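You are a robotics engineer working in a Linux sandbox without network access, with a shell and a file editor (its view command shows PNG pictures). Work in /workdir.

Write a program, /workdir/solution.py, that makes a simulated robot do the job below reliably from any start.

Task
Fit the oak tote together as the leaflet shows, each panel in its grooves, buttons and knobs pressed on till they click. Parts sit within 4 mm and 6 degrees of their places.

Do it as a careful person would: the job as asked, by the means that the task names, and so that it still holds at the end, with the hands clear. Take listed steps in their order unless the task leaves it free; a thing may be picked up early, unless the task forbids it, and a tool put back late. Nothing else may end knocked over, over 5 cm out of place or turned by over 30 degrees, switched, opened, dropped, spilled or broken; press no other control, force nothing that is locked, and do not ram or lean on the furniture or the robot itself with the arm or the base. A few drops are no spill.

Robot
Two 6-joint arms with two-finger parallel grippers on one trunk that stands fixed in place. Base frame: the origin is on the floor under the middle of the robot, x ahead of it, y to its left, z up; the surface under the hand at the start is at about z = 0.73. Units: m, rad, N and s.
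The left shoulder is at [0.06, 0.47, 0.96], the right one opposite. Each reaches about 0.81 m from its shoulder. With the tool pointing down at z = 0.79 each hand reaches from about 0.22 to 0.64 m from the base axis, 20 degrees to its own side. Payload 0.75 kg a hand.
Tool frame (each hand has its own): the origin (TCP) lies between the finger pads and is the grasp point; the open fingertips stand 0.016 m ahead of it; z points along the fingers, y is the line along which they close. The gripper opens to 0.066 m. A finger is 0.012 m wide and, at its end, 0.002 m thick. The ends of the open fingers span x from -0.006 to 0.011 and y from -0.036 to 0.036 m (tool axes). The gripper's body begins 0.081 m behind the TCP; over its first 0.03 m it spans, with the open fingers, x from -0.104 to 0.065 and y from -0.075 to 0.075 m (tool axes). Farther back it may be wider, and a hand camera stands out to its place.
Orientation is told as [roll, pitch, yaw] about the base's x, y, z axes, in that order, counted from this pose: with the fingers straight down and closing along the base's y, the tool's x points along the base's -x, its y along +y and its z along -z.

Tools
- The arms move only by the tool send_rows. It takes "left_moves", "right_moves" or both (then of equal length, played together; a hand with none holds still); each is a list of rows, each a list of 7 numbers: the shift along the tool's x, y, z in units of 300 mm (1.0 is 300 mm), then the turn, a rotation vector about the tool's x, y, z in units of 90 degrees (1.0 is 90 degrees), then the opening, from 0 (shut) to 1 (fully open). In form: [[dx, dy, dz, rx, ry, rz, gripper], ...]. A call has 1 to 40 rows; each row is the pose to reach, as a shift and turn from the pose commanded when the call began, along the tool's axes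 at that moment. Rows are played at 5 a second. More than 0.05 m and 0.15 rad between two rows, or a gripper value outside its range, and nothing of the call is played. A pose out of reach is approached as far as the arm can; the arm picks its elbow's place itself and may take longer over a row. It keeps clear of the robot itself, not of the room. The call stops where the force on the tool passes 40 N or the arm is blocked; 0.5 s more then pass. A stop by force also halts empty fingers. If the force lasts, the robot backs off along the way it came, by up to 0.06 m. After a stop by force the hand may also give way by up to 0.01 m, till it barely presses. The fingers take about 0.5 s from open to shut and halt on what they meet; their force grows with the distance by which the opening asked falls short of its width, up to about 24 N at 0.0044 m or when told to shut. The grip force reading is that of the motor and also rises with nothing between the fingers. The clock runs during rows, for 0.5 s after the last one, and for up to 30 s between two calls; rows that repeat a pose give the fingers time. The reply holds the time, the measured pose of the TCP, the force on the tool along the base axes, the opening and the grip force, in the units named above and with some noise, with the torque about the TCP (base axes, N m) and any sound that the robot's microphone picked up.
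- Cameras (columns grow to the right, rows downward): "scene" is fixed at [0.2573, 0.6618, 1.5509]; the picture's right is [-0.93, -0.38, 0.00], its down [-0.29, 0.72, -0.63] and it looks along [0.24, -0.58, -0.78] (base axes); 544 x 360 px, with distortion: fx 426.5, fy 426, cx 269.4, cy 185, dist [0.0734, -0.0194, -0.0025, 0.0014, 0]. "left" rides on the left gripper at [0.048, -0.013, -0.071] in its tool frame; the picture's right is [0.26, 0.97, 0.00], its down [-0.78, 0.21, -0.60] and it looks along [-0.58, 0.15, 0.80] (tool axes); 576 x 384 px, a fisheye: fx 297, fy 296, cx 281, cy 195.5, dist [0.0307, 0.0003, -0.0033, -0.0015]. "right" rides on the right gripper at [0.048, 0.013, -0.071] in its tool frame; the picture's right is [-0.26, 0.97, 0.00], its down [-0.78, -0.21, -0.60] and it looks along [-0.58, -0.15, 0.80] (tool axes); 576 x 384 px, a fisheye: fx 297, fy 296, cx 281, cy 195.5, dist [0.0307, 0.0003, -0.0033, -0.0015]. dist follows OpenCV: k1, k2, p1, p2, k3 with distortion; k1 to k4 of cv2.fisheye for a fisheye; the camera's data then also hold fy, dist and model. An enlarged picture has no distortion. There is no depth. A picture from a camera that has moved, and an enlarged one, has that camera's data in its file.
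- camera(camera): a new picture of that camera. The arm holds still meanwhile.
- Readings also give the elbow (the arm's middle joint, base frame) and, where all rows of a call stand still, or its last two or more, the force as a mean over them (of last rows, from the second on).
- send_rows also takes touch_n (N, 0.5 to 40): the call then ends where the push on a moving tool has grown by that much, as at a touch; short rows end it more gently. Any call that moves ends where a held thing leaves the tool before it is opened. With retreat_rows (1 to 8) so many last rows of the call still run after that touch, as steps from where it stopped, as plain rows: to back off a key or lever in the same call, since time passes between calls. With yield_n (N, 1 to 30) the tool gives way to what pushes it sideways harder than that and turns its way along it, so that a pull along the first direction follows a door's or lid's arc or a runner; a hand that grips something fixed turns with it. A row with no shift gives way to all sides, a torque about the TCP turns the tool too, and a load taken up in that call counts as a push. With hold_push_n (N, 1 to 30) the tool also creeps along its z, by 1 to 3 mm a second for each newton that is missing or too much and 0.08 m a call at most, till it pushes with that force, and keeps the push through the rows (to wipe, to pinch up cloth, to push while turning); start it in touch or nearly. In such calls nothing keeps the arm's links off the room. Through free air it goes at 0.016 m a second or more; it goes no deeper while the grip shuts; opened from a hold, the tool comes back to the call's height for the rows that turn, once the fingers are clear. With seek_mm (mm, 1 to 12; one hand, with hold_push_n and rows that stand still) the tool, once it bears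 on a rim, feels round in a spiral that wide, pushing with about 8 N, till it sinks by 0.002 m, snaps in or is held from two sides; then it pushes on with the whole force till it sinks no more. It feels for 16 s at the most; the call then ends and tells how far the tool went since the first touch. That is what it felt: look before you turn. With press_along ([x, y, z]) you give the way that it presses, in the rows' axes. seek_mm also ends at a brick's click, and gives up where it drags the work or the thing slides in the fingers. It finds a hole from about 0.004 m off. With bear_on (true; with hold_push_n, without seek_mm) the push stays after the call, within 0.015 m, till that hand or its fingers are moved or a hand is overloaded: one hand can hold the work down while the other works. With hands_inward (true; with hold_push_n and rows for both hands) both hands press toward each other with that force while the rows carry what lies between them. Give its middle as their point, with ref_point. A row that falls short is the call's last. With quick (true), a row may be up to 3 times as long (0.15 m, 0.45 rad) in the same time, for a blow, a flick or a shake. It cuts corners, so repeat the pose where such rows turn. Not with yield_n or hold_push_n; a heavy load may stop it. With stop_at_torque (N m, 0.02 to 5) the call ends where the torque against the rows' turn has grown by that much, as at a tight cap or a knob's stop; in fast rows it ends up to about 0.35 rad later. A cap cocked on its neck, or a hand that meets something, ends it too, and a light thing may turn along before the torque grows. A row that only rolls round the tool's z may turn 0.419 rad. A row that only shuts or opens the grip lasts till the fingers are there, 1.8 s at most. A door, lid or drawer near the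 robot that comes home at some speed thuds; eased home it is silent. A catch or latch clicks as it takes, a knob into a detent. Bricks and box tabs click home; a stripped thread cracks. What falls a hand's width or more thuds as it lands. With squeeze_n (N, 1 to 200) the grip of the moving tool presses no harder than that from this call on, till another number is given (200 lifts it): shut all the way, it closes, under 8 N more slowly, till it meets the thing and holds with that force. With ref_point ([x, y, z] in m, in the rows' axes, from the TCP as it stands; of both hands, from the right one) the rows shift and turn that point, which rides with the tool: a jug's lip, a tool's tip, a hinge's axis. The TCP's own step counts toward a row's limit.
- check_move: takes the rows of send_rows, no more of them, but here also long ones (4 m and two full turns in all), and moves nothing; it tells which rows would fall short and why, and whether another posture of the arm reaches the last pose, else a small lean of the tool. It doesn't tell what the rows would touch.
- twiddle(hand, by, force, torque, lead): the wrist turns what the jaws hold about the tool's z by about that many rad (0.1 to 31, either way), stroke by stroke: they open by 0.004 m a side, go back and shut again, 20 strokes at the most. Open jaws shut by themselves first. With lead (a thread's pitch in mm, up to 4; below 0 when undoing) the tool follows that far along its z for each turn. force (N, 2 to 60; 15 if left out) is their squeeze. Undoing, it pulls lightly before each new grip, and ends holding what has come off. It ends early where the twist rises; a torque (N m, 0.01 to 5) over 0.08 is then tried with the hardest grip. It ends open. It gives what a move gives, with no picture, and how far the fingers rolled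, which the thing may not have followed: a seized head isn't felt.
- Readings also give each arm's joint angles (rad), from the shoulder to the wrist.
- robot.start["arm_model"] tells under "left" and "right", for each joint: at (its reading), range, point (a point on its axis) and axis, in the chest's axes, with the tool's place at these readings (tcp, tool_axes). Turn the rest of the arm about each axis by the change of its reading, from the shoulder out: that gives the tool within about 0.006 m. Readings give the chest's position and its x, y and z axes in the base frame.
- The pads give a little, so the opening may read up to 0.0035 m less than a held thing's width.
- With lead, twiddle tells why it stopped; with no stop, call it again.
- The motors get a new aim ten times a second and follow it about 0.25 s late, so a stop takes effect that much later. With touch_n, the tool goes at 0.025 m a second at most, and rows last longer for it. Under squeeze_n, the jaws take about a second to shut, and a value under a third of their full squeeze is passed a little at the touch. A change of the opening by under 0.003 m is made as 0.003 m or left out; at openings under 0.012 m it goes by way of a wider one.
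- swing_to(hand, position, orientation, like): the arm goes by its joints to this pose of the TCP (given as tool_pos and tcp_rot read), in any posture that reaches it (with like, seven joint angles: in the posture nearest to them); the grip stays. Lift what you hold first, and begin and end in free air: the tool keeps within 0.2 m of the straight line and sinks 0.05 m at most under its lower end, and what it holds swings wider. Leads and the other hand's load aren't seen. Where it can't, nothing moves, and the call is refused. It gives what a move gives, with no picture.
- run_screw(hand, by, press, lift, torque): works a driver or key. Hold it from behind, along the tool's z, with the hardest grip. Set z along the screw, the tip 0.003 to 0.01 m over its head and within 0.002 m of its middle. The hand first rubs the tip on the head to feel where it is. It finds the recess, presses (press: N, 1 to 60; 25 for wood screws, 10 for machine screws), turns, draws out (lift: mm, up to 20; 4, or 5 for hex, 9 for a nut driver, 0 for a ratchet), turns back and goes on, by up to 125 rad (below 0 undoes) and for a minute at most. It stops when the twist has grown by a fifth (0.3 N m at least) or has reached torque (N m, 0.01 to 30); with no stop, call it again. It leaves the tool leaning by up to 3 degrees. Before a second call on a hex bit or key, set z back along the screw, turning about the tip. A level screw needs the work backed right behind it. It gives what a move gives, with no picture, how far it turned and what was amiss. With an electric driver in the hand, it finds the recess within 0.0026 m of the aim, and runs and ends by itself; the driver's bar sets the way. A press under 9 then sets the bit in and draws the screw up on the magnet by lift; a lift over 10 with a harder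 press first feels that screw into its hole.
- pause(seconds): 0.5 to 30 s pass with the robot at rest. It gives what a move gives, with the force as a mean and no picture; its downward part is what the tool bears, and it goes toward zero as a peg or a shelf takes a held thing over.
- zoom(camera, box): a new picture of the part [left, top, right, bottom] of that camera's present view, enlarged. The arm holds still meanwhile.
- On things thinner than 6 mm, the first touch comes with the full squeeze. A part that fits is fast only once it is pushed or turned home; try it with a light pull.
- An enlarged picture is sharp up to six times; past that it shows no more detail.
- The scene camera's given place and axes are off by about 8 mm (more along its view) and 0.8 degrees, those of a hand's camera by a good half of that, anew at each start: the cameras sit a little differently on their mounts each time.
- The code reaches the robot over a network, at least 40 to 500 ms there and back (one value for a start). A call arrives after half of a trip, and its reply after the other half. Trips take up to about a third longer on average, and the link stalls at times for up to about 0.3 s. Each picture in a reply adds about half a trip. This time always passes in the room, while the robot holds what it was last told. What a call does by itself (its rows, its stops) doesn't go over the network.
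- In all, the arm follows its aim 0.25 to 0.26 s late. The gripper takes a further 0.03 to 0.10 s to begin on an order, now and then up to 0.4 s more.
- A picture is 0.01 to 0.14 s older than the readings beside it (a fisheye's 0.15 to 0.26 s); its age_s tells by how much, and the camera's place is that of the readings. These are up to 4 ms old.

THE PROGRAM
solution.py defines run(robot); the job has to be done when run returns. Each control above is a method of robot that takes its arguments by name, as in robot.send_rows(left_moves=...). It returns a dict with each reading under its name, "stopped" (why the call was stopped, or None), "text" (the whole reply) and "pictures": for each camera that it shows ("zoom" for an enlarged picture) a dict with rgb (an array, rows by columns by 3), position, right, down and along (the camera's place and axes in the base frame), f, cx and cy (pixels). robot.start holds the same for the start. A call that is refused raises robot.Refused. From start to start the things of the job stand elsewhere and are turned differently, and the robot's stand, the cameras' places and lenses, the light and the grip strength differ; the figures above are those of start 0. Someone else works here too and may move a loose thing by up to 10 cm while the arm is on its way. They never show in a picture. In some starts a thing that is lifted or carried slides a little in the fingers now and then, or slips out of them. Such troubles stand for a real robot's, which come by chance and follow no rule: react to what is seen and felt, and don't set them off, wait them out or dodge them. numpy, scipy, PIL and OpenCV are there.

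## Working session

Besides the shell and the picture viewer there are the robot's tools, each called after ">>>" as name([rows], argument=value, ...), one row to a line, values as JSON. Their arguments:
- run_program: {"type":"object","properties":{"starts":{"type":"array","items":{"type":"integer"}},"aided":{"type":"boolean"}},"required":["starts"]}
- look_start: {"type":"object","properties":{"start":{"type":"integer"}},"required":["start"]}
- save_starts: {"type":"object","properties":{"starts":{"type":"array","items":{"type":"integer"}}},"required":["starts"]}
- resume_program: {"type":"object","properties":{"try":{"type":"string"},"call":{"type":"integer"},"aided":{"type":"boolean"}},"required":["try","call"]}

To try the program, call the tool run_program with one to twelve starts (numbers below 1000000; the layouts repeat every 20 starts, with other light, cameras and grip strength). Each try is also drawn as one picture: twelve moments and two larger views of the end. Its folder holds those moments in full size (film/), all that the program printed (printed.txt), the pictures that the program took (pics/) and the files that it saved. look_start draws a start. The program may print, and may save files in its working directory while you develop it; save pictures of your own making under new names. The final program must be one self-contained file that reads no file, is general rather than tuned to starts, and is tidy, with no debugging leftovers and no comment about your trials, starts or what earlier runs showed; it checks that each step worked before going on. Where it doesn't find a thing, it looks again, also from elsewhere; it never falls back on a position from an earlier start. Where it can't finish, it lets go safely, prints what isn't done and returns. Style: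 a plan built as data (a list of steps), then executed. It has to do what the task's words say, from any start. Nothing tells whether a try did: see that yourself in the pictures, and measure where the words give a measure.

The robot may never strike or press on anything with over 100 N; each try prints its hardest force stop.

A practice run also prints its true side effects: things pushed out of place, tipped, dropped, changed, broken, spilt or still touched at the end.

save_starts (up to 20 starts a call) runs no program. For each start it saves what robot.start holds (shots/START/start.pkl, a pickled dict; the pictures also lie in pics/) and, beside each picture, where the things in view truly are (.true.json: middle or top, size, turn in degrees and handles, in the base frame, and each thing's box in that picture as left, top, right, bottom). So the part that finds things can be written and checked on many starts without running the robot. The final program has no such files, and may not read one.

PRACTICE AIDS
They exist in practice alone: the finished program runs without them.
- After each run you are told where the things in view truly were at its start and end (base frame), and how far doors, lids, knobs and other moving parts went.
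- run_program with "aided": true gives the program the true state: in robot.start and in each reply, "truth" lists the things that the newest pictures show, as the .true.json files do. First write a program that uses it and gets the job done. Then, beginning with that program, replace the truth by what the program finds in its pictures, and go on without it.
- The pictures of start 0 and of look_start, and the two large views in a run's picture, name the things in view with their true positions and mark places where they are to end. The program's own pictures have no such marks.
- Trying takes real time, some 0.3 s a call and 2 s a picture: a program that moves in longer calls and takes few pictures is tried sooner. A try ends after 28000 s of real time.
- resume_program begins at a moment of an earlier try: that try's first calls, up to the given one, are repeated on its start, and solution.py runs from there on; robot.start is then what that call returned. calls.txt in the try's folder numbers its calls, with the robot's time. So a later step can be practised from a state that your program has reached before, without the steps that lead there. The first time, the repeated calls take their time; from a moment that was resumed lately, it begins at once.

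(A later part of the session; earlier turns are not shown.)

```bash
cd /workdir; cat src/f_room.py src/g_find.py src/g_plan_view.py
```

```text
# --------------------------------------------------------------------------------------
# The room: what stands where, and ways through it
# --------------------------------------------------------------------------------------
TABLE = 0.73
UP = EZ
NEVER = 1e3
PITCHED = 13 * DEG   # the angle between the fingers and a line of sight that passes well ahead of them
STRIDE = np.array([0.6, 0.6, 0.45, 0.2, 0.25, 0.12])   # metres that the hand sweeps for a radian of each joint
TRUNK = Boxes.between([[(-0.3, -0.5, -0.175), (0.118, 0.5, -0.115)], [(-0.1, -0.08, -0.13), (0.08, 0.08, 0.04)]])
UNSURVEYED = Boxes.between([[(0.2, -1, 0), (1.2, 1, TABLE + 0.21)], [(0.66, -1, 0), (1.2, 1, 1.1)]])


def looking(arm, target, distance, heading, tilt, roll=0.0):
    """Tool poses from which the camera sees the target between the fingers; `tilt` is counted from straight down."""
    sight = about(2, heading) @ about(1, -tilt) @ TOOL_DOWN @ about(2, roll)
    R = sight @ about(1, PITCHED)
    return pose(R, target - sight[:, :, 2] * distance[:, None] - R @ arm.mount[:3, 3])


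class Room:
    def __init__(self, robot):
        self.arms = [Arm(robot, "left"), Arm(robot, "right")]
        self.things, self.mat, self.table = [], None, TABLE
        self.trunk = sum((TRUNK.at(shift(*arm.chain.shoulder)) for arm in self.arms), Boxes())
        self.furniture = UNSURVEYED

    def other(self, arm):
        return self.arms[arm is self.arms[0]]

    def all(self, kind):
        return [thing for thing in self.things if thing.kind == kind]

    def standing(self, without=()):
        return [thing for thing in self.things if thing not in without and all(thing is not a.held for a in self.arms)]

    def support(self, point):
        """The height of the board, mat or table under a point."""
        for board in self.all("base") + self.all("stand") + [self.mat]:
            if (np.abs(apply(inv(board.T), point)[:2]) < board.shape.extent.max(0)[:2]).all():
                return board.T[2, 3]
        return self.table

    def obstacles(self, arm=None, without=()):
        """All that `arm` must keep clear of; with no arm, all but the robot."""
        boxes = self.trunk + self.furniture
        for thing in self.standing(without):
            boxes += thing.shape.bulk.at(thing.T)
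        if arm:
            other = self.other(arm)
            boxes += other.boxes(other.q, load=other.held not in without)
        return boxes

    def solids(self, arm, without=()):
        """All that may hide something from this arm's camera, but for its own fingers."""
        other = self.other(arm)
        return [thing.solid() for thing in self.things if thing not in without] + other.solids(other.q)

    def free_spots(self, thing, obstacles):
        """Roomy places, well apart and near to both hands: what bears each, the point, and a cost for the crowding."""
        tops, found = [self.mat] + self.all("stand") * (thing.kind in TINTS), []
        for top in tops:
            hx, hy = top.shape.extent.max(0)[:2] - 0.022
            points = apply(top.T, list(itertools.product(np.arange(-hx, hx, 0.01), np.arange(-hy, hy, 0.01), [0])))
            above = obstacles.bounds()[0][:, 2] + obstacles.bounds()[1][:, 2] > top.T[2, 3] + 3 * MM
            clear = Boxes.between([(0, 0, 0), (0, 0, 0.1)]).at(pose(None, points)).gap(Boxes(obstacles.T[above], obstacles.half[above]), 0.08)
            far = np.max([np.linalg.norm((points - arm.chain.shoulder)[:, :2], axis=1) for arm in self.arms], 0)
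            found += [(max(d, 0.57) - 2.5 * c, top, p, 2 - c / 0.04) for p, c, d in zip(points, clear, far) if c > 0.028]
        spots = []
        for _, top, point, crowded in sorted(found, key=first):
            if len(spots) < 12 and all(norm(point - spot[1]) > 0.04 for spot in spots):
                spots.append((top, point, crowded))
        return spots

    def bears(self, top, thing, T):
        """For each pose, whether the thing would lie wholly on that top and clear of all else."""
        boxes = thing.shape.bulk.at(inv(top.T) @ T)
        centres, halves = boxes.bounds()
        others = sum((one.shape.bulk.at(inv(top.T) @ one.T) for one in self.standing([thing, top])), Boxes())
        return ((np.abs(centres) + halves)[..., :2] < top.shape.extent.max(0)[:2]).all((-1, -2)) & (boxes.gap(others) > 0.012)

    def ways_out(self, arm, q):
        """Postures with the hand higher up, drawn back along its fingers, or drawn in toward its shoulder."""
        T = arm.tool(q)
        inward = unit((arm.chain.shoulder - T[:3, 3]) * (1, 1, 0))
        shifts = [UP * up - T[:3, 2] * back + inward * drawn for up in (0, 0.02, 0.05, 0.1, 0.17)
                  for back, drawn in ((0, 0), (0.025, 0), (0.06, 0), (0.12, 0), (0, 0.04), (0, 0.1))]
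        options = arm.posture(moved(T, np.array(shifts[1:])))
        return options[(arm.chain.room(options) > -0.1) & (np.abs(options - q).max(1) < 1.5)]

    def route(self, arm, goal, margin, samples):
        """Postures that lead to the goal with the margin kept, or as much of it as the ends allow; or None."""
        ends, obstacles, rng = np.array([arm.want, goal]), self.obstacles(arm), np.random.default_rng(samples)
        room_at_ends = arm.boxes(ends).gap(obstacles)

        def free(q):
            allowed = (room_at_ends + 0.15 * cdist(q * STRIDE, ends * STRIDE)).min(1)
            return arm.boxes(q).gap(obstacles, margin) > np.minimum(margin, allowed) - 1.5 * MM

        def line(a, b):
            return np.linspace(a, b, 2 + int(norm((b - a) * STRIDE) / 0.008))

        nodes = np.vstack([self.ways_out(arm, q) for q in ends] + [ends])
        a, b = rng.choice(nodes, (2, samples))
        mixed = a + (b - a) * rng.random((samples, 6)) + rng.normal(size=(samples, 6)) * rng.random((samples, 1)) * 0.12 / STRIDE
        nodes = np.vstack([nodes[:-2], mixed[arm.chain.room(mixed) > -0.1]])
        nodes = np.vstack([ends, nodes[free(nodes)]])
        costs, tried = cdist(nodes * STRIDE, nodes * STRIDE) ** 1.3, set()
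        for _ in range(60 + samples):
            before = dijkstra(costs, indices=1, return_predecessors=True)[1]
            way = [0]
            while way[-1] > 1 or len(way) == 1:
                way.append(before[way[-1]])
            if way[-1] != 1:
                return None
            for i, j in zip(way, way[1:]):
                if (i, j) not in tried and not free(line(nodes[i], nodes[j])).all():
                    costs[i, j] = costs[j, i] = 0
                    break
                tried.add((i, j))
            else:
                corners = nodes[way]
                path = [corners[:1]]
                while len(corners) > 1:
                    k = next(k for k in range(len(corners) - 1, 0, -1) if k == 1 or free(line(corners[0], corners[k])).all())
                    path.append(line(corners[0], corners[k])[1:])
                    corners = corners[k:]
                return np.vstack(path)
        return None

    def go(self, arm, T):
        """Takes the hand to a pose by a free way, the slower the nearer it passes to anything."""
        if arm.room(T) < -0.14:
            raise Trouble(f"out of the {arm.name} hand's reach")
        paths = (self.route(arm, arm.posture(T), margin * MM, samples) for margin, samples in ((20, 40), (14, 200), (8, 400)))
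        path = next((path for path in paths if path is not None), None)
        if path is None:
            raise Trouble(f"no free way for the {arm.name} hand")
        gaps = ndimage.minimum_filter1d(arm.boxes(path).gap(self.obstacles(arm), 0.035), 7)
        stopped = arm.follow(path, np.maximum(gaps, 0.012))
        if stopped:
            raise Trouble(f"the {arm.name} hand was stopped: {stopped}")

    def park(self, arm):
        T = pose(about(2, -0.3 * arm.side) @ TOOL_DOWN, (0.3, 0.47 * arm.side, 1.05))
        if norm(arm.tool()[:3, 3] - T[:3, 3]) > 0.03:
            self.go(arm, T)

    def make_way(self, arm, poses):
        """Sends the other arm home if it stands near where this one is going."""
        other = self.other(arm)
        if arm.boxes(arm.posture(np.array(poses))).gap(other.boxes(other.q), 0.06).min() < 0.05:
            self.park(other)

    def watch(self, arm, points, poses):
        """Puts this arm's camera where it sees the points from another side than the working hand, which will
        pass through `poses`. Tells whether there is such a place."""
        worker, target = self.other(arm), np.mean(points, 0)
        grid = np.array(list(itertools.product((0.17, 0.22, 0.28, 0.35, 0.43), np.arange(-12, 12) * 15 * DEG,
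                                               np.arange(25, 80, 10) * DEG)))
        T = np.concatenate([arm.tool(arm.want)[None], looking(arm, target, *grid.T)])
        q, cameras = arm.posture(T), T @ arm.mount
        rays, sight = target - cameras[:, :3, 3], T[:, :3, :3] @ about(1, -PITCHED)[:, 2]
        length, rays = np.linalg.norm(rays, axis=1), unit(rays)
        apart = unit(rays[:, :2]) @ unit((target - (worker.tool() @ worker.mount)[:3, 3])[:2])
        cost = 3 * apart ** 2 + (length / 0.25) ** 2 + 4 * (rays[:, 2] + 0.55) ** 2
        cost += 0.1 * np.sum((q - arm.want) ** 2, 1) + 0.7 * (np.arange(len(T)) > 0)
        cost[(arm.chain.room(q) < 0.08) | (np.sum(rays * sight, 1) < 0.97)] = NEVER
        order = np.argsort(cost)[:min(150, (cost < NEVER).sum())]
        passing = worker.boxes(worker.posture(np.array(poses)), FULL_GAP)
        obstacles = self.obstacles(arm) + Boxes(passing.T.reshape(-1, 4, 4), np.tile(passing.half, (len(poses), 1)))
        solids, best = self.solids(arm), (NEVER, None)
        for k in order[arm.boxes(q[order], FULL_GAP).gap(obstacles) > 0.028] if len(order) else ():
            if cost[k] < best[0]:
                best = min(best, (cost[k] + 6 * hidden(cameras[k, :3, 3], np.array(points), solids).mean(), k))
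        if best[1]:
            arm.opening = FULL_GAP
            self.go(arm, T[best[1]])
        return best[1] is not None

    def viewpoint(self, arm, target, distance, heading, tilt, roll=0.0):
        """The free tool pose nearest to the wish from which the camera looks at the target."""
        grid = np.array(list(itertools.product((0, 0.03, 0.06, 0.1, 0.15, 0.2), np.arange(-6, 7) * 15 * DEG,
                                               np.arange(-3, 6) * 10 * DEG)))
        T = looking(arm, target, *(grid + (distance, heading, tilt)).T, roll)
        q = arm.posture(T)
        cost = np.sum((grid / (0.06, 30 * DEG, 15 * DEG)) ** 2, 1)
        order = [k for k in np.argsort(cost) if arm.chain.room(q[k]) > 0.1]
        obstacles = self.obstacles(arm)
        for part in np.array_split(order, 1 + len(order) // 30):
            free = part[arm.boxes(q[part]).gap(obstacles) > 0.025] if len(part) else []
            if len(free):
                return T[free[0]]
        return None


# --------------------------------------------------------------------------------------
# Finding the base board, and calibrating the arms on it
# --------------------------------------------------------------------------------------
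def board_guesses(pic, least):
    """Places of the base board that fit at least so many of its six holes to dark spots in a picture."""
    z = TABLE + MAT + BOARD
    xy = np.stack(np.meshgrid(np.arange(0.2, 0.85, 1.5 * MM), np.arange(-0.6, 0.6, 1.5 * MM), indexing="ij"), -1)
    uv = pic.project(np.dstack([xy, np.full(xy.shape[:2], z)]))
    light = sample(pic.tone()[..., 0], uv)
    dark = cv2.blur(cv2.morphologyEx(light, cv2.MORPH_BLACKHAT, np.ones((13, 13), np.uint8)), (7, 7))
    peaks = (dark == cv2.dilate(dark, np.ones((15, 15), np.uint8))) & (dark > 0.25) & pic.inside(uv, 4)
    spots = (xy[peaks] @ (1, 1j))[np.argsort(-dark[peaks])[:40]]
    holes = np.array(HOLES) @ (1, 1j)
    guesses = []
    for a, b in itertools.permutations(spots, 2):
        if abs(abs(b - a) / PITCH - 1) < 0.1:
            for i, j in ((0, 1), (0, 3), (1, 4), (1, 2)):
                turn = (b - a) / (holes[j] - holes[i])
                centre = a - holes[i] * turn
                misses = np.abs((centre + holes * turn)[:, None] - spots).min(1)
                guesses.append((np.maximum(1 - (misses / (12 * MM)) ** 2, 0).sum(), centre, turn))
    kept = []
    for votes, centre, turn in sorted(guesses, key=lambda g: -g[0]):
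        if votes > least - 0.7 and len(kept) < 3 and all(abs(centre - T[:2, 3] @ (1, 1j)) > 0.03 for T in kept):
            kept.append(upright((centre.real, centre.imag, z), wrap(np.angle(turn), math.pi)))
    return kept


def sight_board(pic, known):
    """The fit of the base board in a picture from an uncalibrated camera, and its pose there."""
    guesses = [T for T in board_guesses(pic, 4 if known else 5) if not known or norm((T - known.T)[:2, 3]) < PITCH / 2]
    fits = [(Fit([pic], [(SHAPES["base"], T)], [], T[:3, 3], spread((5, 5, 12), (2.5, 2.5, 2)), 200), T) for T in guesses]
    found, T = max(fits, key=lambda f: f[0].support, default=(None, None))
    return (found, found.motion @ T) if found and found.score > 0.45 and found.support > 18 else (None, None)


def look_at(room, arm, target, distance, swing, tilt, reach, roll=0):
    """A picture of all within `reach` of the target; `swing` is counted from the arm's own bearing on it."""
    bearing = math.atan2(*(target - arm.chain.shoulder)[1::-1])
    T = room.viewpoint(arm, target, distance, bearing + swing * arm.side * DEG, tilt * DEG, roll * arm.side * DEG)
    if T is None:
        return None
    arm.opening = FULL_GAP if arm.held is None else arm.opening
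    room.make_way(arm, [T])
    room.go(arm, T)
    pic = arm.picture(target, reach)
    pic.screens += [(shape, inv(pic.T) @ T) for shape, T in room.other(arm).solids(room.other(arm).q)]
    return pic


def calibrate(room):
    """Sights the base board from several postures of each arm. Gives the calibration and the pictures."""
    calibration, base, pics, target = Calibration(room.arms), None, [], np.array([0.48, -0.06, TABLE])
    elsewhere = itertools.cycle((0.15, -0.27, -0.06))
    for arm in room.arms:
        room.park(room.other(arm))
        seen = 0
        for distance, swing, tilt, roll in SIGHTINGS * 3:
            reach = 0.23 if base else 0.3
            pic = look_at(room, arm, target, distance, swing, tilt, reach, roll) if seen < len(SIGHTINGS) else None
            if pic is None:
                continue
            if not any(one.arm is arm for one in pics):
                arm.find_mount([pic, arm.picture(arm.tool()[:3, 3], 0.055)])
            pics.append(pic)
            found, T = sight_board(pic, base)
            if found:
                base = base or Thing("base", upright(T[:3, 3], yaw_of(T)))
                calibration.add(pic, base, found, T)
                calibration.solve()
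                seen += 1
            if base:
                target = base.T[:3, 3]
            else:
                target = (board_guesses(pic, 4) + [shift(0.48, next(elsewhere), TABLE)])[0][:3, 3]
        if seen < 3:
            raise Trouble(f"the {arm.name} camera does not find the base board")
    for pic in pics:
        pic.arm.correct(pic)
    return calibration, pics


def look_round(room, base, turned=0):
    """Pictures of the table on both sides of the base board, each place from several sides."""
    pics = []
    for arm in room.arms[::-1]:
        for x, y, swings in SURVEY:
            target = np.array([*(base.T[:2, 3] + (x, y * arm.side)), TABLE + 0.03])
            pics += [look_at(room, arm, target, 0.35, swing + turned, 28, 0.23) for swing in swings]
        room.park(arm)
    return [pic for pic in pics if pic]


SIGHTINGS = [(0.36, 20, 20, 0), (0.33, 50, 25, 25), (0.3, -30, 35, -20), (0.3, 5, 45, 30), (0.3, 40, 45, -35)]
SURVEY = [(-0.13, 0.1, (60, -60)), (0.1, 0.17, (-40, 40)), (0.1, 0.35, (45, -45)), (-0.12, 0.34, (-75, 0, 75))]


# --------------------------------------------------------------------------------------
# Many pictures laid over each other on level planes, to find what stands on the table
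# --------------------------------------------------------------------------------------
CELL, BINS = 2 * MM, 12


def open_pixels(pic):
    """Where in a picture the robot's own hands do not show."""
    uv = np.stack(np.meshgrid(np.arange(3.5, pic.w, 8), np.arange(3.5, pic.h, 8)), -1)
    covered = hidden(np.zeros(3), 0.3 * pic.rays(uv).reshape(-1, 3), pic.screens, -2 * MM).reshape(uv.shape[:2])
    return cv2.resize(cv2.dilate(covered.astype(np.uint8), None), (pic.w, pic.h), interpolation=cv2.INTER_NEAREST) == 0


def edge_pixels(pic, allowed):
    """Pixels on edges, with the edges' directions and strengths."""
    gx, gy = (cv2.Sobel(pic.tone(), cv2.CV_32F, *order, scale=1 / 8) for order in ((1, 0), (0, 1)))
    xx, yy, xy = (gx * gx).sum(2), (gy * gy).sum(2), (gx * gy).sum(2)
    angle, size = np.arctan2(2 * xy, xx - yy) / 2, np.sqrt(np.hypot(2 * xy, xx - yy))
    dx, dy = ((2000 * size * f(angle)).astype(np.int16) for f in (np.cos, np.sin))
    v, u = np.nonzero((cv2.Canny(dx, dy, 25, 45, L2gradient=True) > 0) & allowed)
    return (np.column_stack([u, v]).astype(float), np.column_stack([-np.sin(angle[v, u]), np.cos(angle[v, u])]),
            size[v, u] / (size[v, u] + 0.025))


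def redness(pic):
    """High on the painted buttons, middling on the knobs and low on wood and mat, in any light."""
    v = np.log(cv2.GaussianBlur(pic.rgb.astype(np.float32), (0, 0), 1.0) + 6)
    red = v[..., 0] + v[..., 2] - 2 * v[..., 1]
    return np.minimum(red - np.median(red), v[..., 0] - v[..., 1] - 0.05)


class PlanView:
    def __init__(self, pics, lowest, highest):
        self.pics, self.lowest = pics, np.array(lowest[:2])
        self.size = tuple(np.ceil((np.array(highest[:2]) - self.lowest) / CELL).astype(int))
        self.xy = self.lowest + CELL * np.stack(np.indices(self.size), -1)
        self.open = [open_pixels(pic) for pic in pics]
        self.edges = [edge_pixels(pic, allowed) for pic, allowed in zip(pics, self.open)]
        self.levels = {}

    def views(self, z, step=1):
        """For each picture, the pixels of the cells at height z, and which of the cells it shows well."""
        P = np.insert(self.xy[::step, ::step], 2, z, -1)
        for pic, allowed in zip(self.pics, self.open):
            uv, ray = pic.project(P), P - pic.T[:3, 3]
            shown = pic.inside(uv, 2) & (ray @ pic.T[:3, 2] > 0.02) & (np.hypot(ray[..., 0], ray[..., 1]) < -1.7 * ray[..., 2])
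            yield uv, shown & (sample(allowed.astype(np.uint8), uv) > 0)

    def level(self, z):
        """For each direction and cell at height z, the share of the pictures that show such an edge there."""
        key = round(z / MM)
        if key not in self.levels:
            total, count = np.zeros((BINS,) + self.size, np.float32), np.zeros(self.size, np.float32)
            for pic, (uv, along, strength), (_, shown) in zip(self.pics, self.edges, self.views(z, 4)):
                shown = np.kron(shown, np.ones((4, 4), bool))[:self.size[0], :self.size[1]]
                at = pic.on_level(uv, z)[:, :2]
                along = unit(pic.on_level(uv + along, z)[:, :2] - at)
                turn, votes = np.arctan2(along[:, 1], along[:, 0]) * BINS / math.pi, np.zeros_like(total)
                for aside, weight in ((-0.9, 0.7), (0.9, 0.7), (-0.35, 1), (0.35, 1)):
                    cells = np.round((at - self.lowest) / CELL + aside * along[:, ::-1] * (1, -1)).astype(int)
                    on = ((cells >= 0) & (cells < self.size)).all(1)
                    for near in (np.floor(turn[on]), np.ceil(turn[on])):
                        votes[near.astype(int) % BINS, cells[on, 0], cells[on, 1]] = weight * strength[on]
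                total += votes * shown
                count += shown
            self.levels[key] = total / (count + 1)
        return self.levels[key]

    def line(self, edges, middle, direction, half):
        """The mean of the edges along a line at that offset from each cell."""
        n = int(np.clip(half / CELL, 2, 24))
        steps = np.round((middle + np.outer((np.arange(n) + 0.5) / n * 2 - 1, direction) * half) / CELL).astype(int)
        pad = np.abs(steps).max()
        plane = np.pad(edges[round(math.atan2(direction[1], direction[0]) * BINS / math.pi) % BINS], pad)
        return sum(plane[i:i + self.size[0], j:j + self.size[1]] for i, j in steps + pad) / n

    def peaks(self, score, most, apart):
        top = (score == cv2.dilate(score, np.ones((2 * int(apart / CELL) + 1,) * 2, np.uint8))) & (score > 0)
        return [tuple(cell) for cell in np.argwhere(top)[np.argsort(-score[top])[:most]]]

    def outlines(self, z, half, most, swing=90 * DEG, allowed=True):
        """The best places, as (score, pose) pairs, for a level rectangle at height z, or a line if it has no width."""
        swing = min(swing, 45 * DEG) if half[0] == half[1] else swing
        yaws = np.linspace(-swing, swing, int(swing * max(half) / CELL / 1.1) + 4, endpoint=False)
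        best, turn, edges = np.zeros(self.size, np.float32), np.zeros(self.size), self.level(z)
        for yaw in yaws:
            axes = about(2, yaw)[:2, :2].T
            sides = [(self.line(edges, side * half[1 - k] * axes[1 - k], axes[k], half[k]), half[k] ** 0.5)
                     for k in (0, 1) for side in (-1, 1) if half[k]]
            score = np.exp(sum(np.log(side + 0.03) * weight for side, weight in sides) / sum(w for _, w in sides))
            turn[score > best] = yaw
            best = np.maximum(best, score).astype(np.float32)
        return [(best[c], upright((*self.xy[c], z), turn[c])) for c in self.peaks(best * allowed, most, 0.012)]

    def blobs(self, z, radius, low, high, most):
        """The best places for a round thing at height z whose redness lies between the bounds."""
        total, count = 0, 0
        for pic, (uv, shown) in zip(self.pics, self.views(z)):
            red = sample(redness(pic), uv)
            total, count = total + ((red > low) & (red < high) & shown), count + shown
        score = cv2.GaussianBlur((total / (count + 1)).astype(np.float32), (0, 0), 0.45 * radius / CELL)
        return [(score[c], shift(*self.xy[c], z)) for c in self.peaks(score, most, radius)]
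```

```bash
cd /workdir; cat src/g_search.py src/h_plan.py
```

```text
# --------------------------------------------------------------------------------------
# Telling what stands where
# --------------------------------------------------------------------------------------
LYING, ON_EDGE, LEVEL = about(1, math.pi / 2), about(0, math.pi / 2), np.eye(3)
STILL = [LEVEL]
FALLEN = [about(2, yaw) @ about(1, pitch * DEG) for yaw in (0, math.pi) for pitch in (0, -12, 12)]
LEANING = [about(2, yaw) @ about(1, pitch * DEG) @ about(0, roll * DEG)
           for yaw in (0, math.pi) for pitch in (0, -13, 13, -26, 26) for roll in (0, 45)]
PROPPED = (MAT + 14 * MM, MAT + 7 * MM, MAT + 21 * MM)
RESTS = {   # how a kind of part may rest, the heights above the table of what may bear it, and how it may lean there
    "panel": [(LEVEL, (MAT + 4.7 * MM,), STILL)],
    "tall post": [(LEVEL, (MAT + BOARD - TENON_LENGTH,), STILL), (LYING, (MAT, 0), FALLEN), (LYING, PROPPED, LEANING)],
    "corner post": [(LEVEL, (MAT, 0), STILL), (LYING, (MAT, 0), FALLEN), (LYING, PROPPED, LEANING)],
    "bar": [(LEVEL, (MAT, 0), STILL), (ON_EDGE, (MAT, 0), STILL), (LEVEL, PROPPED, LEANING[:10]),
            (ON_EDGE, PROPPED, LEANING[:10:2])],
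}
TINTS = {"button": (0.42, 9), "knob": (0.1, 0.42)}
CAP_TURNS = ([LEVEL, about(0, math.pi)] + [about(2, k * math.pi / 3) @ about(1, 27 * DEG) for k in range(6)]
             + [about(2, k * math.pi / 6) @ LYING for k in range(12)])
TWINS = {"corner post": turns(4), "tall post": turns(4)[:2]}   # turns that leave the outline as it is
KIT = {"panel": 6, "tall post": 2, "button": 4, "knob": 2, "bar": 1, "corner post": 4}
HOLDERS = {"tall post": "stand", "panel": "rack"}
SURE, LIKELY = 0.44, 0.37   # how well the pictures must show a part


def showing(pic, thing, solids):
    """The share of a thing that a picture should show."""
    eye, points = pic.T[:3, 3], apply(thing.T, thing.shape.extent[::1 + len(thing.shape.extent) // 16])
    shown = pic.inside(pic.project(points), 5) & ((points - eye) @ pic.T[:3, 2] > 0)
    if shown.any():
        shown &= ~hidden(eye, points, [(shape, pic.T @ T) for shape, T in pic.screens] + in_view(pic, solids), 2 * MM)
    return shown.mean()


def best_fit(pics, solids, kind, poses, cov, guesses=30, count=6):
    """Fits a thing near each pose to the pictures that show it best; gives the best share of edges found and its pose."""
    fits = []
    for T in poses:
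        thing = Thing(kind, T)
        worth = [showing(pic, thing, solids) ** 2 * pic.f[0] / norm(thing.middle() - pic.T[:3, 3]) for pic in pics]
        some = [pics[k] for k in np.argsort(worth)[::-1][:count] if worth[k] > 0.15 * max(worth)]
        found = Fit(some, [thing.solid()], solids, thing.middle(), cov, guesses, 540 // max(len(some), 3))
        fits.append((found.score * min(1.0, 0.4 + 0.6 * len(some) / min(3, len(pics))), found.motion @ T))
    return max(fits, key=first)


def cap_poses(room, kind, place):
    """The ways in which a button or knob can rest at a place: flat, on its side, or tipped over an edge."""
    extent, poses = SHAPES[kind].extent, []
    supports = {room.support(place + (x, y, 0)) for x, y in square(0, 0, 7 * MM)}
    for R, support in itertools.product(CAP_TURNS, supports):
        middle = R[:, 2] * extent[:, 2].max() / 2
        poses.append(pose(R, (*(place - middle)[:2], support - (extent @ R[2]).min())))
    return poses


class Search:
    """Finds things in pictures from many sides, within a window of the table."""

    def __init__(self, room, pics, lowest, highest):
        self.room, self.pics, self.view = room, pics, PlanView(pics, lowest, highest)

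    def best(self, kind, poses, cov, **options):
        return best_fit(self.pics, [one.solid() for one in self.room.standing()], kind, poses, cov, **options)

    def fixture(self, kind, poses):
        """The level thing that fits the pictures best near one of the poses."""
        _, T = self.best(kind, poses, spread((2, 2, 0.5), (0.1, 0.1, 0.7)), count=12)
        return Thing(kind, upright((*T[:2, 3], poses[0][2, 3]), yaw_of(T)))

    def board(self, kind, z, half):
        return self.fixture(kind, [T for _, T in self.view.outlines(z, half, 2)])

    def rack(self, z):
        """The rack with its panels, from the row that their upper edges form."""
        tops = [T for _, T in self.view.outlines(z + SLOTS[0][2, 3] + PANEL_HALF[2], PANEL_HALF[:2], 9)]
        poses = [upright((*T[:2, 3], z), yaw_of(T) - math.pi / 2) @ shift(x=-slot[0, 3]) for T in tops[:4] for slot in SLOTS]
        misses = [sum(min(0.015, *(norm((T @ slot - top)[:2, 3]) for top in tops)) for slot in SLOTS) for T in poses]
        return self.fixture("full rack", [poses[k] for k in np.argsort(misses)[:3]])

    def leaflet(self, beyond):
        _, foot = self.view.outlines(self.room.table, (0, 0.21), 1, 20 * DEG, self.view.xy[..., 0] > beyond)[0]
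        poses = [foot @ pose(about(1, 30 * DEG), (0, y, 4 * MM)) for y in np.linspace(-0.15, 0.15, 11)]
        return Thing("leaflet", self.best("leaflet", poses, spread((3, 12, 3), (0.3, 3, 0.7), foot), count=14)[1])

    def guesses(self, kind):
        """Batches of places, each with how plain it is, the poses that the part may have there and their covariance."""
        shape, table = SHAPES[kind], self.room.table
        if kind in TINTS:
            radius, _, height = shape.extent.max(0)
            for support in (MAT, MAT + BOARD):
                yield [(share, cap_poses(self.room, kind, T[:3, 3]), spread((2.5, 2.5, 1), 7))
                       for share, T in self.view.blobs(table + support + height / 2, radius, *TINTS[kind], 20) if share > 0.2]
        for R, supports, leans in RESTS.get(kind, ()):
            body = shape.cores.reshape(-1, 3)
            body = (body[body[:, 2] >= 0] if kind in TWINS else body) @ R.T
            half, middle = np.ptp(body, axis=0)[:2] / 2, (body.min(0) + body.max(0)) / 2
            ways = [pose(lean @ R, -UP * np.ptp(body[:, 2]) / 2) @ shift(*-R.T @ middle) for lean in leans]
            tilt = 0.7 if leans is STILL and kind != "bar" else 5
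            for support in supports:
                places = self.view.outlines(table + support + body[:, 2].max() - (shape.extent @ R[2]).min(), half, 60)
                yield [(share, [T @ way for way in ways], spread((2, 2, 0.8 + 0.6 * tilt), (tilt, tilt, 0.06 / max(half))))
                       for share, T in places]

    def free(self, kind, T, slack=4.5 * MM):
        """Whether a part could be there without sinking into anything but its own holder."""
        holders = self.room.all(HOLDERS.get(kind)) if T[2, 2] > 0.95 else []
        return SHAPES[kind].bulk.at(T).gap(self.room.obstacles(without=holders)) > -slack

    def find(self, kind, count):
        """Adds the parts of a kind that it finds to the room, looking on till it is sure of so many."""
        found, sure = [], 0
        for batch in self.guesses(kind):
            batch = ((share, [T for T in poses if self.free(kind, T, 5.5 * MM if kind == "panel" else 9 * MM)], cov) for share, poses, cov in batch)
            for share, poses, cov in itertools.islice((guess for guess in batch if guess[1]), count - sure + 4):
                score, T = self.best(kind, poses, cov)
                if score > 0.25:
                    score, T = self.best(kind, T @ TWINS.get(kind, turns(1)), cov / 4, guesses=10, count=8)
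                    found.append((math.sqrt(score * share), T))
            sure += self.admit(kind, found, SURE, len(found))
            if sure >= count:
                return
        self.admit(kind, found, LIKELY, count - sure)

    def find_missing(self):
        for kind, count in missing(self.room).items():
            self.find(kind, count)

    def admit(self, kind, found, least, most):
        added = 0
        for score, T in sorted(found, key=first, reverse=True):
            if score > least and added < most and self.free(kind, T):
                self.room.things.append(Thing(kind, T))
                added += 1
        return added


def table_window(base):
    return base.T[:3, 3] - (0.27, 0.5, 0), base.T[:3, 3] + (0.33, 0.52, 0)


def survey(room, calibration, pics):
    """Finds the fixtures, calibrates the arms anew on them, and finds the parts."""
    base = calibration.landmarks[0]
    search, top = Search(room, pics, *table_window(base)), base.T[2, 3]
    mat, stand, rack = search.board("mat", top - BOARD, MAT_HALF), search.board("stand", top, STAND_HALF), search.rack(top - BOARD)
    for doubt in (spread(3, 0.6), spread(1, 0.25)):
        calibration.sightings = []
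        for pic, landmark in itertools.product(pics, (base, stand, rack, mat)):
            solids = [one.solid() for one in (base, stand, rack) if one is not landmark]
            found = Fit([pic], [landmark.solid()], solids, pic.T[:3, 3] + 0.3 * pic.T[:3, 2], doubt)
            if found.score > 0.45 and found.support > 8:
                calibration.add(pic, landmark, found, found.motion @ landmark.T)
        calibration.solve()
        for pic in pics:
            pic.arm.correct(pic)
    search = Search(room, pics, *table_window(base))
    room.mat, room.table = mat, mat.T[2, 3] - MAT
    leaflet = search.leaflet(base.T[0, 3] + 0.18)
    room.furniture = (Boxes.between([(0.2, -1, 0), (1.2, 1, room.table)]) + mat.shape.bulk.at(mat.T)
                      + leaflet.shape.bulk.at(leaflet.T))
    room.things = [base, stand, Thing("rack", rack.T)] + [Thing("panel", rack.T @ slot) for slot in SLOTS]
    search.find_missing()


def look_for_missing(room, near=None):
    """Looks for the parts that the room lacks: about a place first, if one is given, then over the whole table."""
    base = room.all("base")[0]
    if near is not None:
        target = np.array([*near[:2], room.table + 0.03])
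        arm = min(room.arms, key=lambda arm: norm(target - arm.chain.shoulder))
        pics = [look_at(room, arm, target, 0.3, swing, 25, 0.19) for swing in (-75, -25, 25, 75)]
        if sum(map(bool, pics)) > 1:
            Search(room, [pic for pic in pics if pic], target - 0.19, target + 0.19).find_missing()
    for swing in (20, -20):
        if missing(room):
            Search(room, look_round(room, base, swing), *table_window(base)).find_missing()


def missing(room):
    return {kind: count - len(room.all(kind)) for kind, count in KIT.items() if count > len(room.all(kind))}


# --------------------------------------------------------------------------------------
# Choosing grasps: which hand picks a part up, whether it is passed on, and which hand fits it
# --------------------------------------------------------------------------------------
PINCH = np.array([3, 0, 7]) * MM   # the middle of the pads' touch, in the tool's frame
TIP = np.array([6, 0, 16]) * MM     # where the shut fingers touch what they press on
STANDOFF = 45 * MM
PASSING, RESTING = 4.0, 6.0        # the costs of one handover and of setting a part down to take it anew
TILTS = (-45, -30, -15, 0, 15, 25, 35, 45, 55, 65, 78, 90, 102, 115, 128, 140)


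def grasp(point, heading, tilt, roll=0):
    R = about(0, roll * DEG) @ about(2, heading * DEG) @ about(1, -tilt * DEG) @ TOOL_DOWN
    return pose(R, np.array(point) * MM - R @ PINCH)


def in_holder(thing):
    return thing.kind in HOLDERS and thing.T[2, 2] > 0.99


def backed(T, distance):
    return T @ shift(z=-distance)


class Closing:
    """A way of shutting the fingers on a part: askew, so that it turns to the pads; higher up; or with less play."""

    def __init__(self, roll=0, yaw=0, higher=0, slack=9.5):
        self.skew = twist(np.r_[0, 0, 0, roll * DEG, 0, yaw * DEG], PINCH)
        self.higher, self.slack = higher * MM, slack * MM
        self.askew = bool(roll or yaw)
        self.cost = abs(roll) / 5 + abs(yaw) / 8 + higher / 7 + (9.5 - slack) / 5

    def tool(self, T):
        return moved(T, UP * self.higher) @ self.skew


PLAIN, RAISED = Closing(), Closing(higher=3.5)
CLOSINGS = sorted((Closing(roll, yaw, higher, slack) for roll in (0, -12, 12) for higher in (0, 3.5)
                   for yaw, slack in ((0, 9.5), (0, 5.5), (-18, 9.5), (18, 9.5))), key=lambda closing: closing.cost)


class Handling:
    """The grasps of one kind of part, as tool poses in its frame, with what each costs when fitting the part.

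    `lift` is the way up after a pick, `alike` holds the turns that leave the part as it is, `rests` the sides that
    may be uppermost when it is set down, each with a cost, `leans` the angles by which it may then still have to tip,
    and `drops` the heights above its place from which it may be left to slide home."""

    def __init__(self, kind, grasps, lift, alike, rests=(), leans=(0,), drops=(0,)):
        self.bulk, self.extent = SHAPES[kind].bulk, SHAPES[kind].extent
        self.lift, self.alike, self.rests, self.leans, self.drops = lift * MM, alike, rests, leans, np.array(drops) * MM
        G, costs = (np.array(x) for x in zip(*grasps))
        fits = BODY.bulk.at(G).gap(self.bulk) > 6 * MM
        self.G, self.costs, self.rows = G[fits], costs[fits], {}

    def width(self, G):
        return np.ptp(G[..., :3, 1] @ self.extent.T, axis=-1)

    def opening(self, G, closing=PLAIN):
        return self.width(G) + 2 * closing.slack

    def cost(self, G):
        """The cost of the listed grasp that is most like G."""
        return self.costs[np.argmin(np.linalg.norm(self.G[:, :3, 3] - G[:3, 3], axis=1) + 0.05 * turn_between(self.G, G))]

    def restings(self, G):
        """The ways to set the part down from grasp G: their cost, its pose when let go and its pose at rest."""
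        for up, cost in self.rests:
            if abs(up @ G[:3, 1]) < 0.125 and up @ G[:3, 2] < -0.3:
                R = axes_from(up, G[:3, 1]).T
                for lean in self.leans:
                    yield cost + abs(lean) / 15, self.grounded(about(1, lean * DEG) @ R), self.grounded(R)

    def grounded(self, R):
        """The pose in which the part, so turned, touches the level plane at the origin with its middle above it."""
        points = self.extent @ R.T
        return pose(R, -np.r_[(points.min(0) + points.max(0))[:2] / 2, points[:, 2].min()])

    def passes_from(self, G):
        """The cost of handing the part over between grasp G and each listed grasp."""
        gaps, some = np.zeros(len(self.G)), np.flatnonzero(self.G[:, :3, 2] @ G[:3, 2] < 0.5)
        others, open_hand = self.G[some], hand_boxes(self.opening(G))
        coming = hand_boxes(self.opening(others)).at(np.array([others, backed(others, 0.02)]))
        leaving = open_hand.at(G) + open_hand.at(backed(G, 0.02))
        gaps[some] = np.minimum(coming.gap(hand_boxes(self.width(G)).at(G), 0.012).min(0),
                                hand_boxes(self.width(others)).at(others).gap(leaving, 0.012))
        return np.where(gaps > 2.5 * MM, PASSING + 4 * (1 - gaps / 0.012) ** 2, NEVER)

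    def passed(self, values):
        """For each listed grasp, the least cost by way of a handover to a hand whose grasps have these values."""
        best = np.full(len(values), NEVER)
        order = np.argsort(values)[:(values < NEVER).sum()]
        for k in np.r_[order[:25], order[25::1 + len(order) // 35]]:
            if k not in self.rows:
                self.rows[k] = self.passes_from(self.G[k])
            best = np.minimum(best, self.rows[k] + values[k])
        return best


def post_grasps(heights):
    return [(grasp((0, 0, h), a, t), h / 60 + (abs(t - 25) / 40) ** 2 + (t < 0))
            for a in (0, 90, 180, 270) for t in TILTS for h in heights]


def panel_grasps():
    return [(grasp((x, 0, z), a, t), abs(x) / 40 + min(abs(t - 15) / 40, 1.3) ** 2 + (t < 0) + (z > 20) / 2)
            for a in (0, 180) for t in (-45, -30, -15, 0, 8, 15, 25, 35, 45, 55, 65, 75, 82, 90, 115, 140)
            for x in (-40, -28, -14, 0, 14, 28, 40) for z in (-15, 0, 16, 25)]


def bar_grasps():
    return [(grasp((x, 0, 0), a, t, roll), abs(x) / 30 + (abs(t - 15) / 40) ** 2 + (t < 0) + roll % 180 / 45)
            for a in (0, 180) for t in TILTS[:-4] for x in (-58, -25, 0, 25, 58) for roll in (0, 90, 180, 270)]


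def cap_grasps(height, middle):
    """Grasps from above to fit it by, and others by which to turn it over."""
    return ([(grasp((0, 0, height), a, t), (abs(t - 15) / 35) ** 2)
             for a in range(0, 360, 15) for t in (-20, 0, 10, 20, 30, 40, 50)]
            + [(grasp((0, 0, middle), a, t), NEVER)
               for a in range(0, 360, 15) for t in (-150, -120, -90, -60, 65, 78, 90, 102, 115, 130, 145, 160, 180)])


FLANKS = [(side, 0) for side in (EX, -EX, EY, -EY)]
CAP_RESTS = [(EZ, 0)] + [(T[:3, 0], 4) for T in turns(24)]
HANDLING = {
    "tall post": Handling("tall post", post_grasps((30, 65, 95, 122)), 30, turns(2), FLANKS),
    "corner post": Handling("corner post", post_grasps((14, 35, 55)), 30, turns(1), FLANKS + [(EZ, 1)]),
    "panel": Handling("panel", panel_grasps(), 45, turns(2), drops=(0, 12, 24, 34, 44)),
    "bar": Handling("bar", bar_grasps(), 25, np.concatenate([turns(2), turns(2) @ pose(about(0, math.pi))]),
                    [(side, 0) for side in (EY, -EY, EZ, -EZ)]),
    "button": Handling("button", cap_grasps(12.5, 8), 25, turns(24), CAP_RESTS, (0, -22, 22)),
    "knob": Handling("knob", cap_grasps(15, 11), 25, turns(24), CAP_RESTS, (0, -22, 22)),
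}
MEETING_TURNS = pose(Rotation.random(900, random_state=0).as_matrix())
MEETING_POINTS = [(x, y, z) for x in (0.3, 0.38) for y in (-0.1, 0, 0.1) for z in (0.92, 0.99, 1.06)]


class Planner:
    def __init__(self, room):
        self.room = room

    def access(self, arm, tools, widths, obstacles, rise, slack=PLAIN.slack, margin=1.5 * MM, spare=-0.08):
        """Cost of working with the tool at each of these poses: coming in open, and going up by `rise` shut."""
        costs, q = np.full(len(tools), NEVER), arm.posture(tools)
        some = np.flatnonzero((arm.chain.room(q) > spare) & (tools[:, 2, 2] < 0.3))
        tools = tools[some]
        q = arm.posture(np.array([tools, backed(tools, STANDOFF / 2), backed(tools, STANDOFF)]
                                 + [moved(tools, UP * rise * share) for share in (0.33, 0.67, 1)]))
        room = arm.chain.room(q).min(0)
        ok = (room > spare) & (np.ptp(q, axis=0).max(-1) < 0.9 + 3 * rise)
        if ok.any():
            shut = np.broadcast_to(widths, costs.shape)[some[ok]]
            gap = arm.boxes(q[:, ok], shut + np.repeat([[2 * slack], [0]], 3, 0), False).gap(obstacles, 0.012).min(0)
            cramped = (1 - gap / 0.012) ** 2 + 2 * np.maximum(1 - gap / (4 * MM), 0)
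            stretched = 2 * np.maximum(1 - room[ok] / 0.3, 0) ** 2 + 30 * np.maximum(0.05 - room[ok], 0)
            costs[some[ok]] = np.where(gap > margin, cramped + stretched, NEVER)
        return costs

    def picks(self, arm, thing, obstacles, enough=1.2):
        """For each listed grasp, the cost of picking the part up and the best closing; `enough` ends the search."""
        how = HANDLING[thing.kind]
        costs, widths, tools = [], how.width(how.G), thing.T @ how.G
        for closing in itertools.takewhile(lambda closing: not (closing.askew and in_holder(thing)), CLOSINGS):
            if costs and np.min(costs) < closing.cost + enough:
                break
            costs.append(closing.cost + self.access(arm, closing.tool(tools), widths, obstacles, how.lift, closing.slack, -MM))
        return np.min(costs, 0), [CLOSINGS[k] for k in np.argmin(costs, 0)]

    def easiest_pick(self, thing, obstacles):
        nearer = min(self.room.arms, key=lambda arm: norm(thing.middle() - arm.chain.shoulder))
        cost = self.picks(nearer, thing, obstacles, 2)[0].min()
        return cost if cost < 3 else min(cost, self.picks(self.room.other(nearer), thing, obstacles, 2)[0].min())

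    def fits(self, arm, thing, G, goal, rise):
        """The cost of fitting the part at the goal, by height of letting go, way in which it is alike, and grasp."""
        how, obstacles = HANDLING[thing.kind], self.room.obstacles(without=[thing])
        tools, widths = ((goal @ how.alike)[:, None] @ G).reshape(-1, 4, 4), np.tile(how.width(G), len(how.alike))
        costs = [self.access(arm, moved(tools, UP * drop), widths, obstacles, rise - drop) + (drop > 0) + drop / 0.02
                 for drop in how.drops]
        return np.reshape(costs, (len(costs), len(how.alike), len(G)))

    def direct(self, thing, goal, rise):
        """For each arm and listed grasp, the cost of fitting the part."""
        how, costs = HANDLING[thing.kind], {}
        some = np.flatnonzero(how.costs < NEVER)
        for arm in self.room.arms:
            costs[arm] = how.costs.copy()
            costs[arm][some] += self.fits(arm, thing, how.G[some], goal, rise).min((0, 1))
        return costs

    def values(self, kind, direct, handovers):
        """For each arm and listed grasp, the least cost of fitting the part with up to so many handovers."""
        values = direct
        for _ in range(handovers):
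            values = {arm: np.minimum(direct[arm], HANDLING[kind].passed(values[self.room.other(arm)])) for arm in direct}
        return values

    def resting_place(self, giver, thing, G, values, obstacles, beat=NEVER):
        """The best way, if one costs less than `beat`, to set the part down from grasp G where a hand can take it by a
        grasp of good value: the cost, the part's pose when let go and its pose at rest."""
        how, room, best = HANDLING[thing.kind], self.room, (beat, None, None)
        restings, least = list(how.restings(G)), RESTING + min(costs.min() for costs in values.values())
        if not restings or least >= beat:
            return best
        spots, options = room.free_spots(thing, obstacles), []
        for extra, released, resting in restings:
            for top, place, crowded in spots:
                T = shift(*place) @ turns(16)
                costs = extra + crowded + self.access(giver, T @ released @ G, how.width(G), obstacles, how.lift)
                costs[~room.bears(top, thing, T @ resting)] = NEVER
                options += [(costs[k], T[k] @ released, T[k] @ resting) for k in np.argsort(costs)[:1 + 2 * (resting[2, 2] < 0.9 or len(how.alike) < 9)]]
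        for cost, released, resting in sorted(options, key=first)[:30]:
            for arm in room.arms if cost + least < best[0] else ():
                good = values[arm] < best[0]
                tools, widths = RAISED.tool(resting @ how.G[good]), how.width(how.G[good])
                taking = self.access(arm, tools, widths, obstacles, how.lift) + values[arm][good]
                best = min(best, (RESTING + cost + taking.min(initial=NEVER), released, resting), key=first)
        return best

    def meeting(self, giver, thing, given, taken):
        """The part's pose in the air at which the other hand can take it over, or None."""
        taker, how = self.room.other(giver), HANDLING[thing.kind]
        middle = (given[:3, 3] + taken[:3, 3]) / 2
        T = np.concatenate([pose(MEETING_TURNS, p - MEETING_TURNS[:, :3, :3] @ middle) for p in MEETING_POINTS])
        cost, postures = 5 * T[:, 2, 3], []
        for arm, G in ((giver, given), (taker, taken)):
            q = arm.posture(np.array([T @ G, backed(T @ G, STANDOFF)]))
            room = arm.chain.room(q).min(0)
            cost += np.where((room > 0.12) & (np.abs(q[1] - q[0]).max(1) < 0.6), 0, NEVER)
            cost += 0.15 * (q[0, :, 3] ** 2 + q[0, :, 5] ** 2) + 3 * np.maximum(0.5 - room, 0)
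            postures.append(q)
        order = np.argsort(cost)[:min(150, (cost < NEVER).sum())]
        if not len(order):
            return None
        obstacles = self.room.obstacles(without=[thing])
        boxes = [arm.boxes(q[:, order], how.opening(given), False) for arm, q in zip((giver, taker), postures)]
        gap = np.minimum(boxes[0].gap(obstacles).min(0), boxes[1].gap(obstacles).min(0))
        free = order[np.minimum(gap, how.bulk.at(T[order]).gap(obstacles)) > 0.028]
        return T[free[0]] if len(free) else None
```

```bash
cd /workdir; cat src/i_hands.py
```

```text
# --------------------------------------------------------------------------------------
# Looking closely, picking up, handing over and letting go
# --------------------------------------------------------------------------------------
class Lost(Trouble):
    """A part is not where it was taken to be."""

    def __init__(self, thing, why):
        super().__init__(f"the {thing.kind} {why}")
        self.thing = thing


GONE = 0.17   # a thing of whose edges a picture shows less than this share is not there


class Hands:
    def __init__(self, room):
        self.room, self.planner = room, Planner(room)

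    def locate(self, thing, pics, cov, pivot=None, guesses=100):
        """Fits a thing to the pictures, without changing where it is taken to be."""
        solids = self.room.solids(pics[0].arm, [thing])
        return Fit(pics, [thing.solid()], solids, thing.middle() if pivot is None else pivot, cov, guesses)

    def check_hold(self, arm):
        thing = arm.held
        if arm.gap < 0.6 * HANDLING[thing.kind].width(inv(arm.hold)) - MM:
            arm.held = None
            raise Lost(thing, "is not between the fingers")

    def inspect(self, arm, pic=None):
        """Finds how the held part sits between the pads."""
        self.check_hold(arm)
        thing = arm.held
        pic = pic or arm.picture(thing.corners())
        tool = arm.tool(pic.q)
        thing.T = tool @ arm.hold
        fits = [self.locate(thing, [pic], spread((slid, 0.4, slid), (0.6, pivoted, 0.6), tool), apply(tool, PINCH), 200)
                for slid, pivoted in ((1.5, 2), (5, 9))]
        found = fits[fits[1].support > 1.12 * fits[0].support]
        thing.T = found.motion @ thing.T
        arm.hold = inv(tool) @ thing.T
        return found

    def sight(self, arm, thing):
        """Makes sure that a loose part and its neighbours are still there, and finds closely how it lies."""
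        room, close = self.room, 0.025 + thing.size() / 2
        pics = [look_at(room, arm, thing.middle(), 0.3, 0, 20, 0.2)]
        for other in room.standing() if pics[0] else ():
            solids = room.solids(arm, [other])
            if other.kind in KIT and not other.placed and showing(pics[0], other, solids) > 0.7:
                if best_fit(pics, solids, other.kind, [other.T], spread(1.5, 1))[0] < GONE:
                    raise Lost(other, "is no longer where it was seen")
        pics += [look_at(room, arm, thing.middle(), 0.19, swing, 28, close) for swing in (-40, 40)]
        pics, solids = [pic for pic in pics if pic], room.solids(arm, [thing])
        if thing.kind in TINTS:
            poses = [thing.T] + [T for T in cap_poses(room, thing.kind, thing.middle()) if T[:3, 2] @ thing.T[:3, 2] > 0.8]
        else:
            poses = thing.T @ (turns(12) if thing.kind in TWINS and thing.T[2, 2] < 0.95 else TWINS.get(thing.kind, turns(1)))
        score, T = best_fit(pics, solids, thing.kind, poses, spread(2, 2 if thing.T[2, 2] > 0.99 else 5), 80)
        if pics and score < 0.35:
            raise Lost(thing, "is not where it was seen")
        thing.T, thing.checked = T, True

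    def take(self, arm, thing, G, doubt, closing=PLAIN):
        """Goes to a part, looks at it closely and shuts the fingers on it; gives its pose in the hand."""
        how = HANDLING[thing.kind]
        arm.opening = how.opening(G, closing)
        self.room.go(arm, backed(closing.tool(thing.T @ G), STANDOFF))
        found = self.locate(thing, [arm.picture(thing.corners(), 0.018)], doubt, guesses=150)
        if found.score < 0.3:
            raise Lost(thing, "is not where it was seen")
        thing.T = found.motion @ thing.T
        T = closing.tool(thing.T @ G)
        stopped = arm.slide(backed(T, 0.03), backed(T, 0.014), learn=0.7) or arm.slide(T)
        hold = closing.skew @ inv(arm.tool()) @ thing.T
        hold[1, 3] = inv(G)[1, 3]
        if stopped or arm.grip(0, 5) or abs(arm.gap - how.width(G)) > 4 * MM:
            arm.grip(how.opening(G, closing), 3)
            arm.slide(backed(arm.tool(), STANDOFF))
            raise Trouble(f"the {arm.name} hand did not get hold of the {thing.kind}")
        return hold

    def pick(self, arm, thing, G, closing):
        T, thing.checked = closing.tool(thing.T @ G), False
        self.room.make_way(arm, [T, backed(T, STANDOFF)])
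        arm.hold = self.take(arm, thing, G, spread((2, 2, 1.2), (1.2, 1.2, 2.5)), closing)
        arm.held = thing
        arm.slide(moved(arm.tool(arm.want), UP * HANDLING[thing.kind].lift))
        self.inspect(arm)

    def let_go(self, arm):
        """Opens the fingers and draws the hand back."""
        opening, arm.held = HANDLING[arm.held.kind].opening(inv(arm.hold)), None
        arm.want, arm.drive = arm.q, np.zeros(6)
        arm.grip(arm.gap + 5 * MM, 3)
        arm.grip(opening, 1)
        arm.slide(backed(arm.tool(), STANDOFF))

    def set_down(self, arm, released, resting):
        """Lowers the held part to the pose `released` and lets go of it there."""
        thing = arm.held
        self.room.make_way(arm, [released @ inv(arm.hold)])
        self.room.go(arm, moved(released, UP * 0.025) @ inv(arm.hold))
        self.inspect(arm)
        T = released @ inv(arm.hold)
        arm.slide(moved(T, UP * 6 * MM), learn=0.8)
        for lower in (0, MM, 2.5 * MM):
            arm.slide(moved(T, -UP * lower), pace=3 * MM, learn=0)
            if thing.T[2, 3] < released[2, 3] + 0.4 * MM:
                break
        thing.T = moved(resting, (thing.T - released)[:3, 3] * (1, 1, 0))
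        self.let_go(arm)

    def hand_over(self, giver, G, place):
        """Brings the held part to `place`, where the other hand takes it by grasp G."""
        taker, thing = self.room.other(giver), giver.held
        T = place @ inv(giver.hold)
        self.room.make_way(giver, [T])
        self.room.go(giver, T)
        self.check_hold(giver)
        hold = self.take(taker, thing, G, spread(2.5, 1.5))
        self.let_go(giver)
        taker.held, taker.hold = thing, hold
        self.inspect(taker)

    def push(self, thing, most, done):
        """Presses on the top of a part with shut fingers; see Arm.bear_down."""
        room, options = self.room, []
        top = lambda: apply(thing.T, UP * thing.shape.extent[:, 2].max())
        turned = np.array([grasp((0, 0, 0), heading, tilt) for heading in range(0, 360, 15) for tilt in (5, 20, 35, 50, 62)])
        tools = pose(turned, top() - turned[:, :3, :3] @ TIP)
        for arm in room.arms:
            q = arm.posture(np.array([tools, moved(tools, UP * 0.03), backed(moved(tools, UP * 0.01), STANDOFF)]))
            spare, gap = arm.chain.room(q).min(0), arm.boxes(q, 0, False).gap(room.obstacles(without=[thing]), 0.012).min(0)
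            costs = 3 * (1 + turned[:, 2, 2]) + 2 * np.maximum(1 - spare / 0.3, 0) ** 2 + 0.1 * np.abs(q[0] - arm.q).sum(1)
            costs[(spare < -0.05) | (gap < MM)] = NEVER
            options.append((costs.min(), arm, tools[costs.argmin()]))
        cost, arm, T = min(options, key=first)
        if cost >= NEVER:
            raise Trouble(f"no hand can press on the {thing.kind}")
        room.make_way(arm, [T, backed(T, STANDOFF)])
        arm.opening = FULL_GAP
        room.go(arm, backed(moved(T, UP * 0.01), STANDOFF))
        thing.T = self.locate(thing, [arm.picture(thing.corners(), 0.018)], spread((1.5, 1.5, 0.8), 0.7)).motion @ thing.T
        T, arm.opening = pose(T, top() - T[:3, :3] @ TIP), 0.0
        arm.slide(moved(T, UP * 0.01), learn=0.8)
        arm.slide(moved(T, UP * HOVER), pace=3 * MM)
        arm.edge_in(T, TIP, np.eye(2) / MM, 2 * DEG)
        arm.bear_down(T, TIP, most, lambda height: done(arm, height))
        arm.slide(moved(T, UP * 0.01), backed(moved(T, UP * 0.01), STANDOFF))
        arm.grip(FULL_GAP, 3)
        return arm
```

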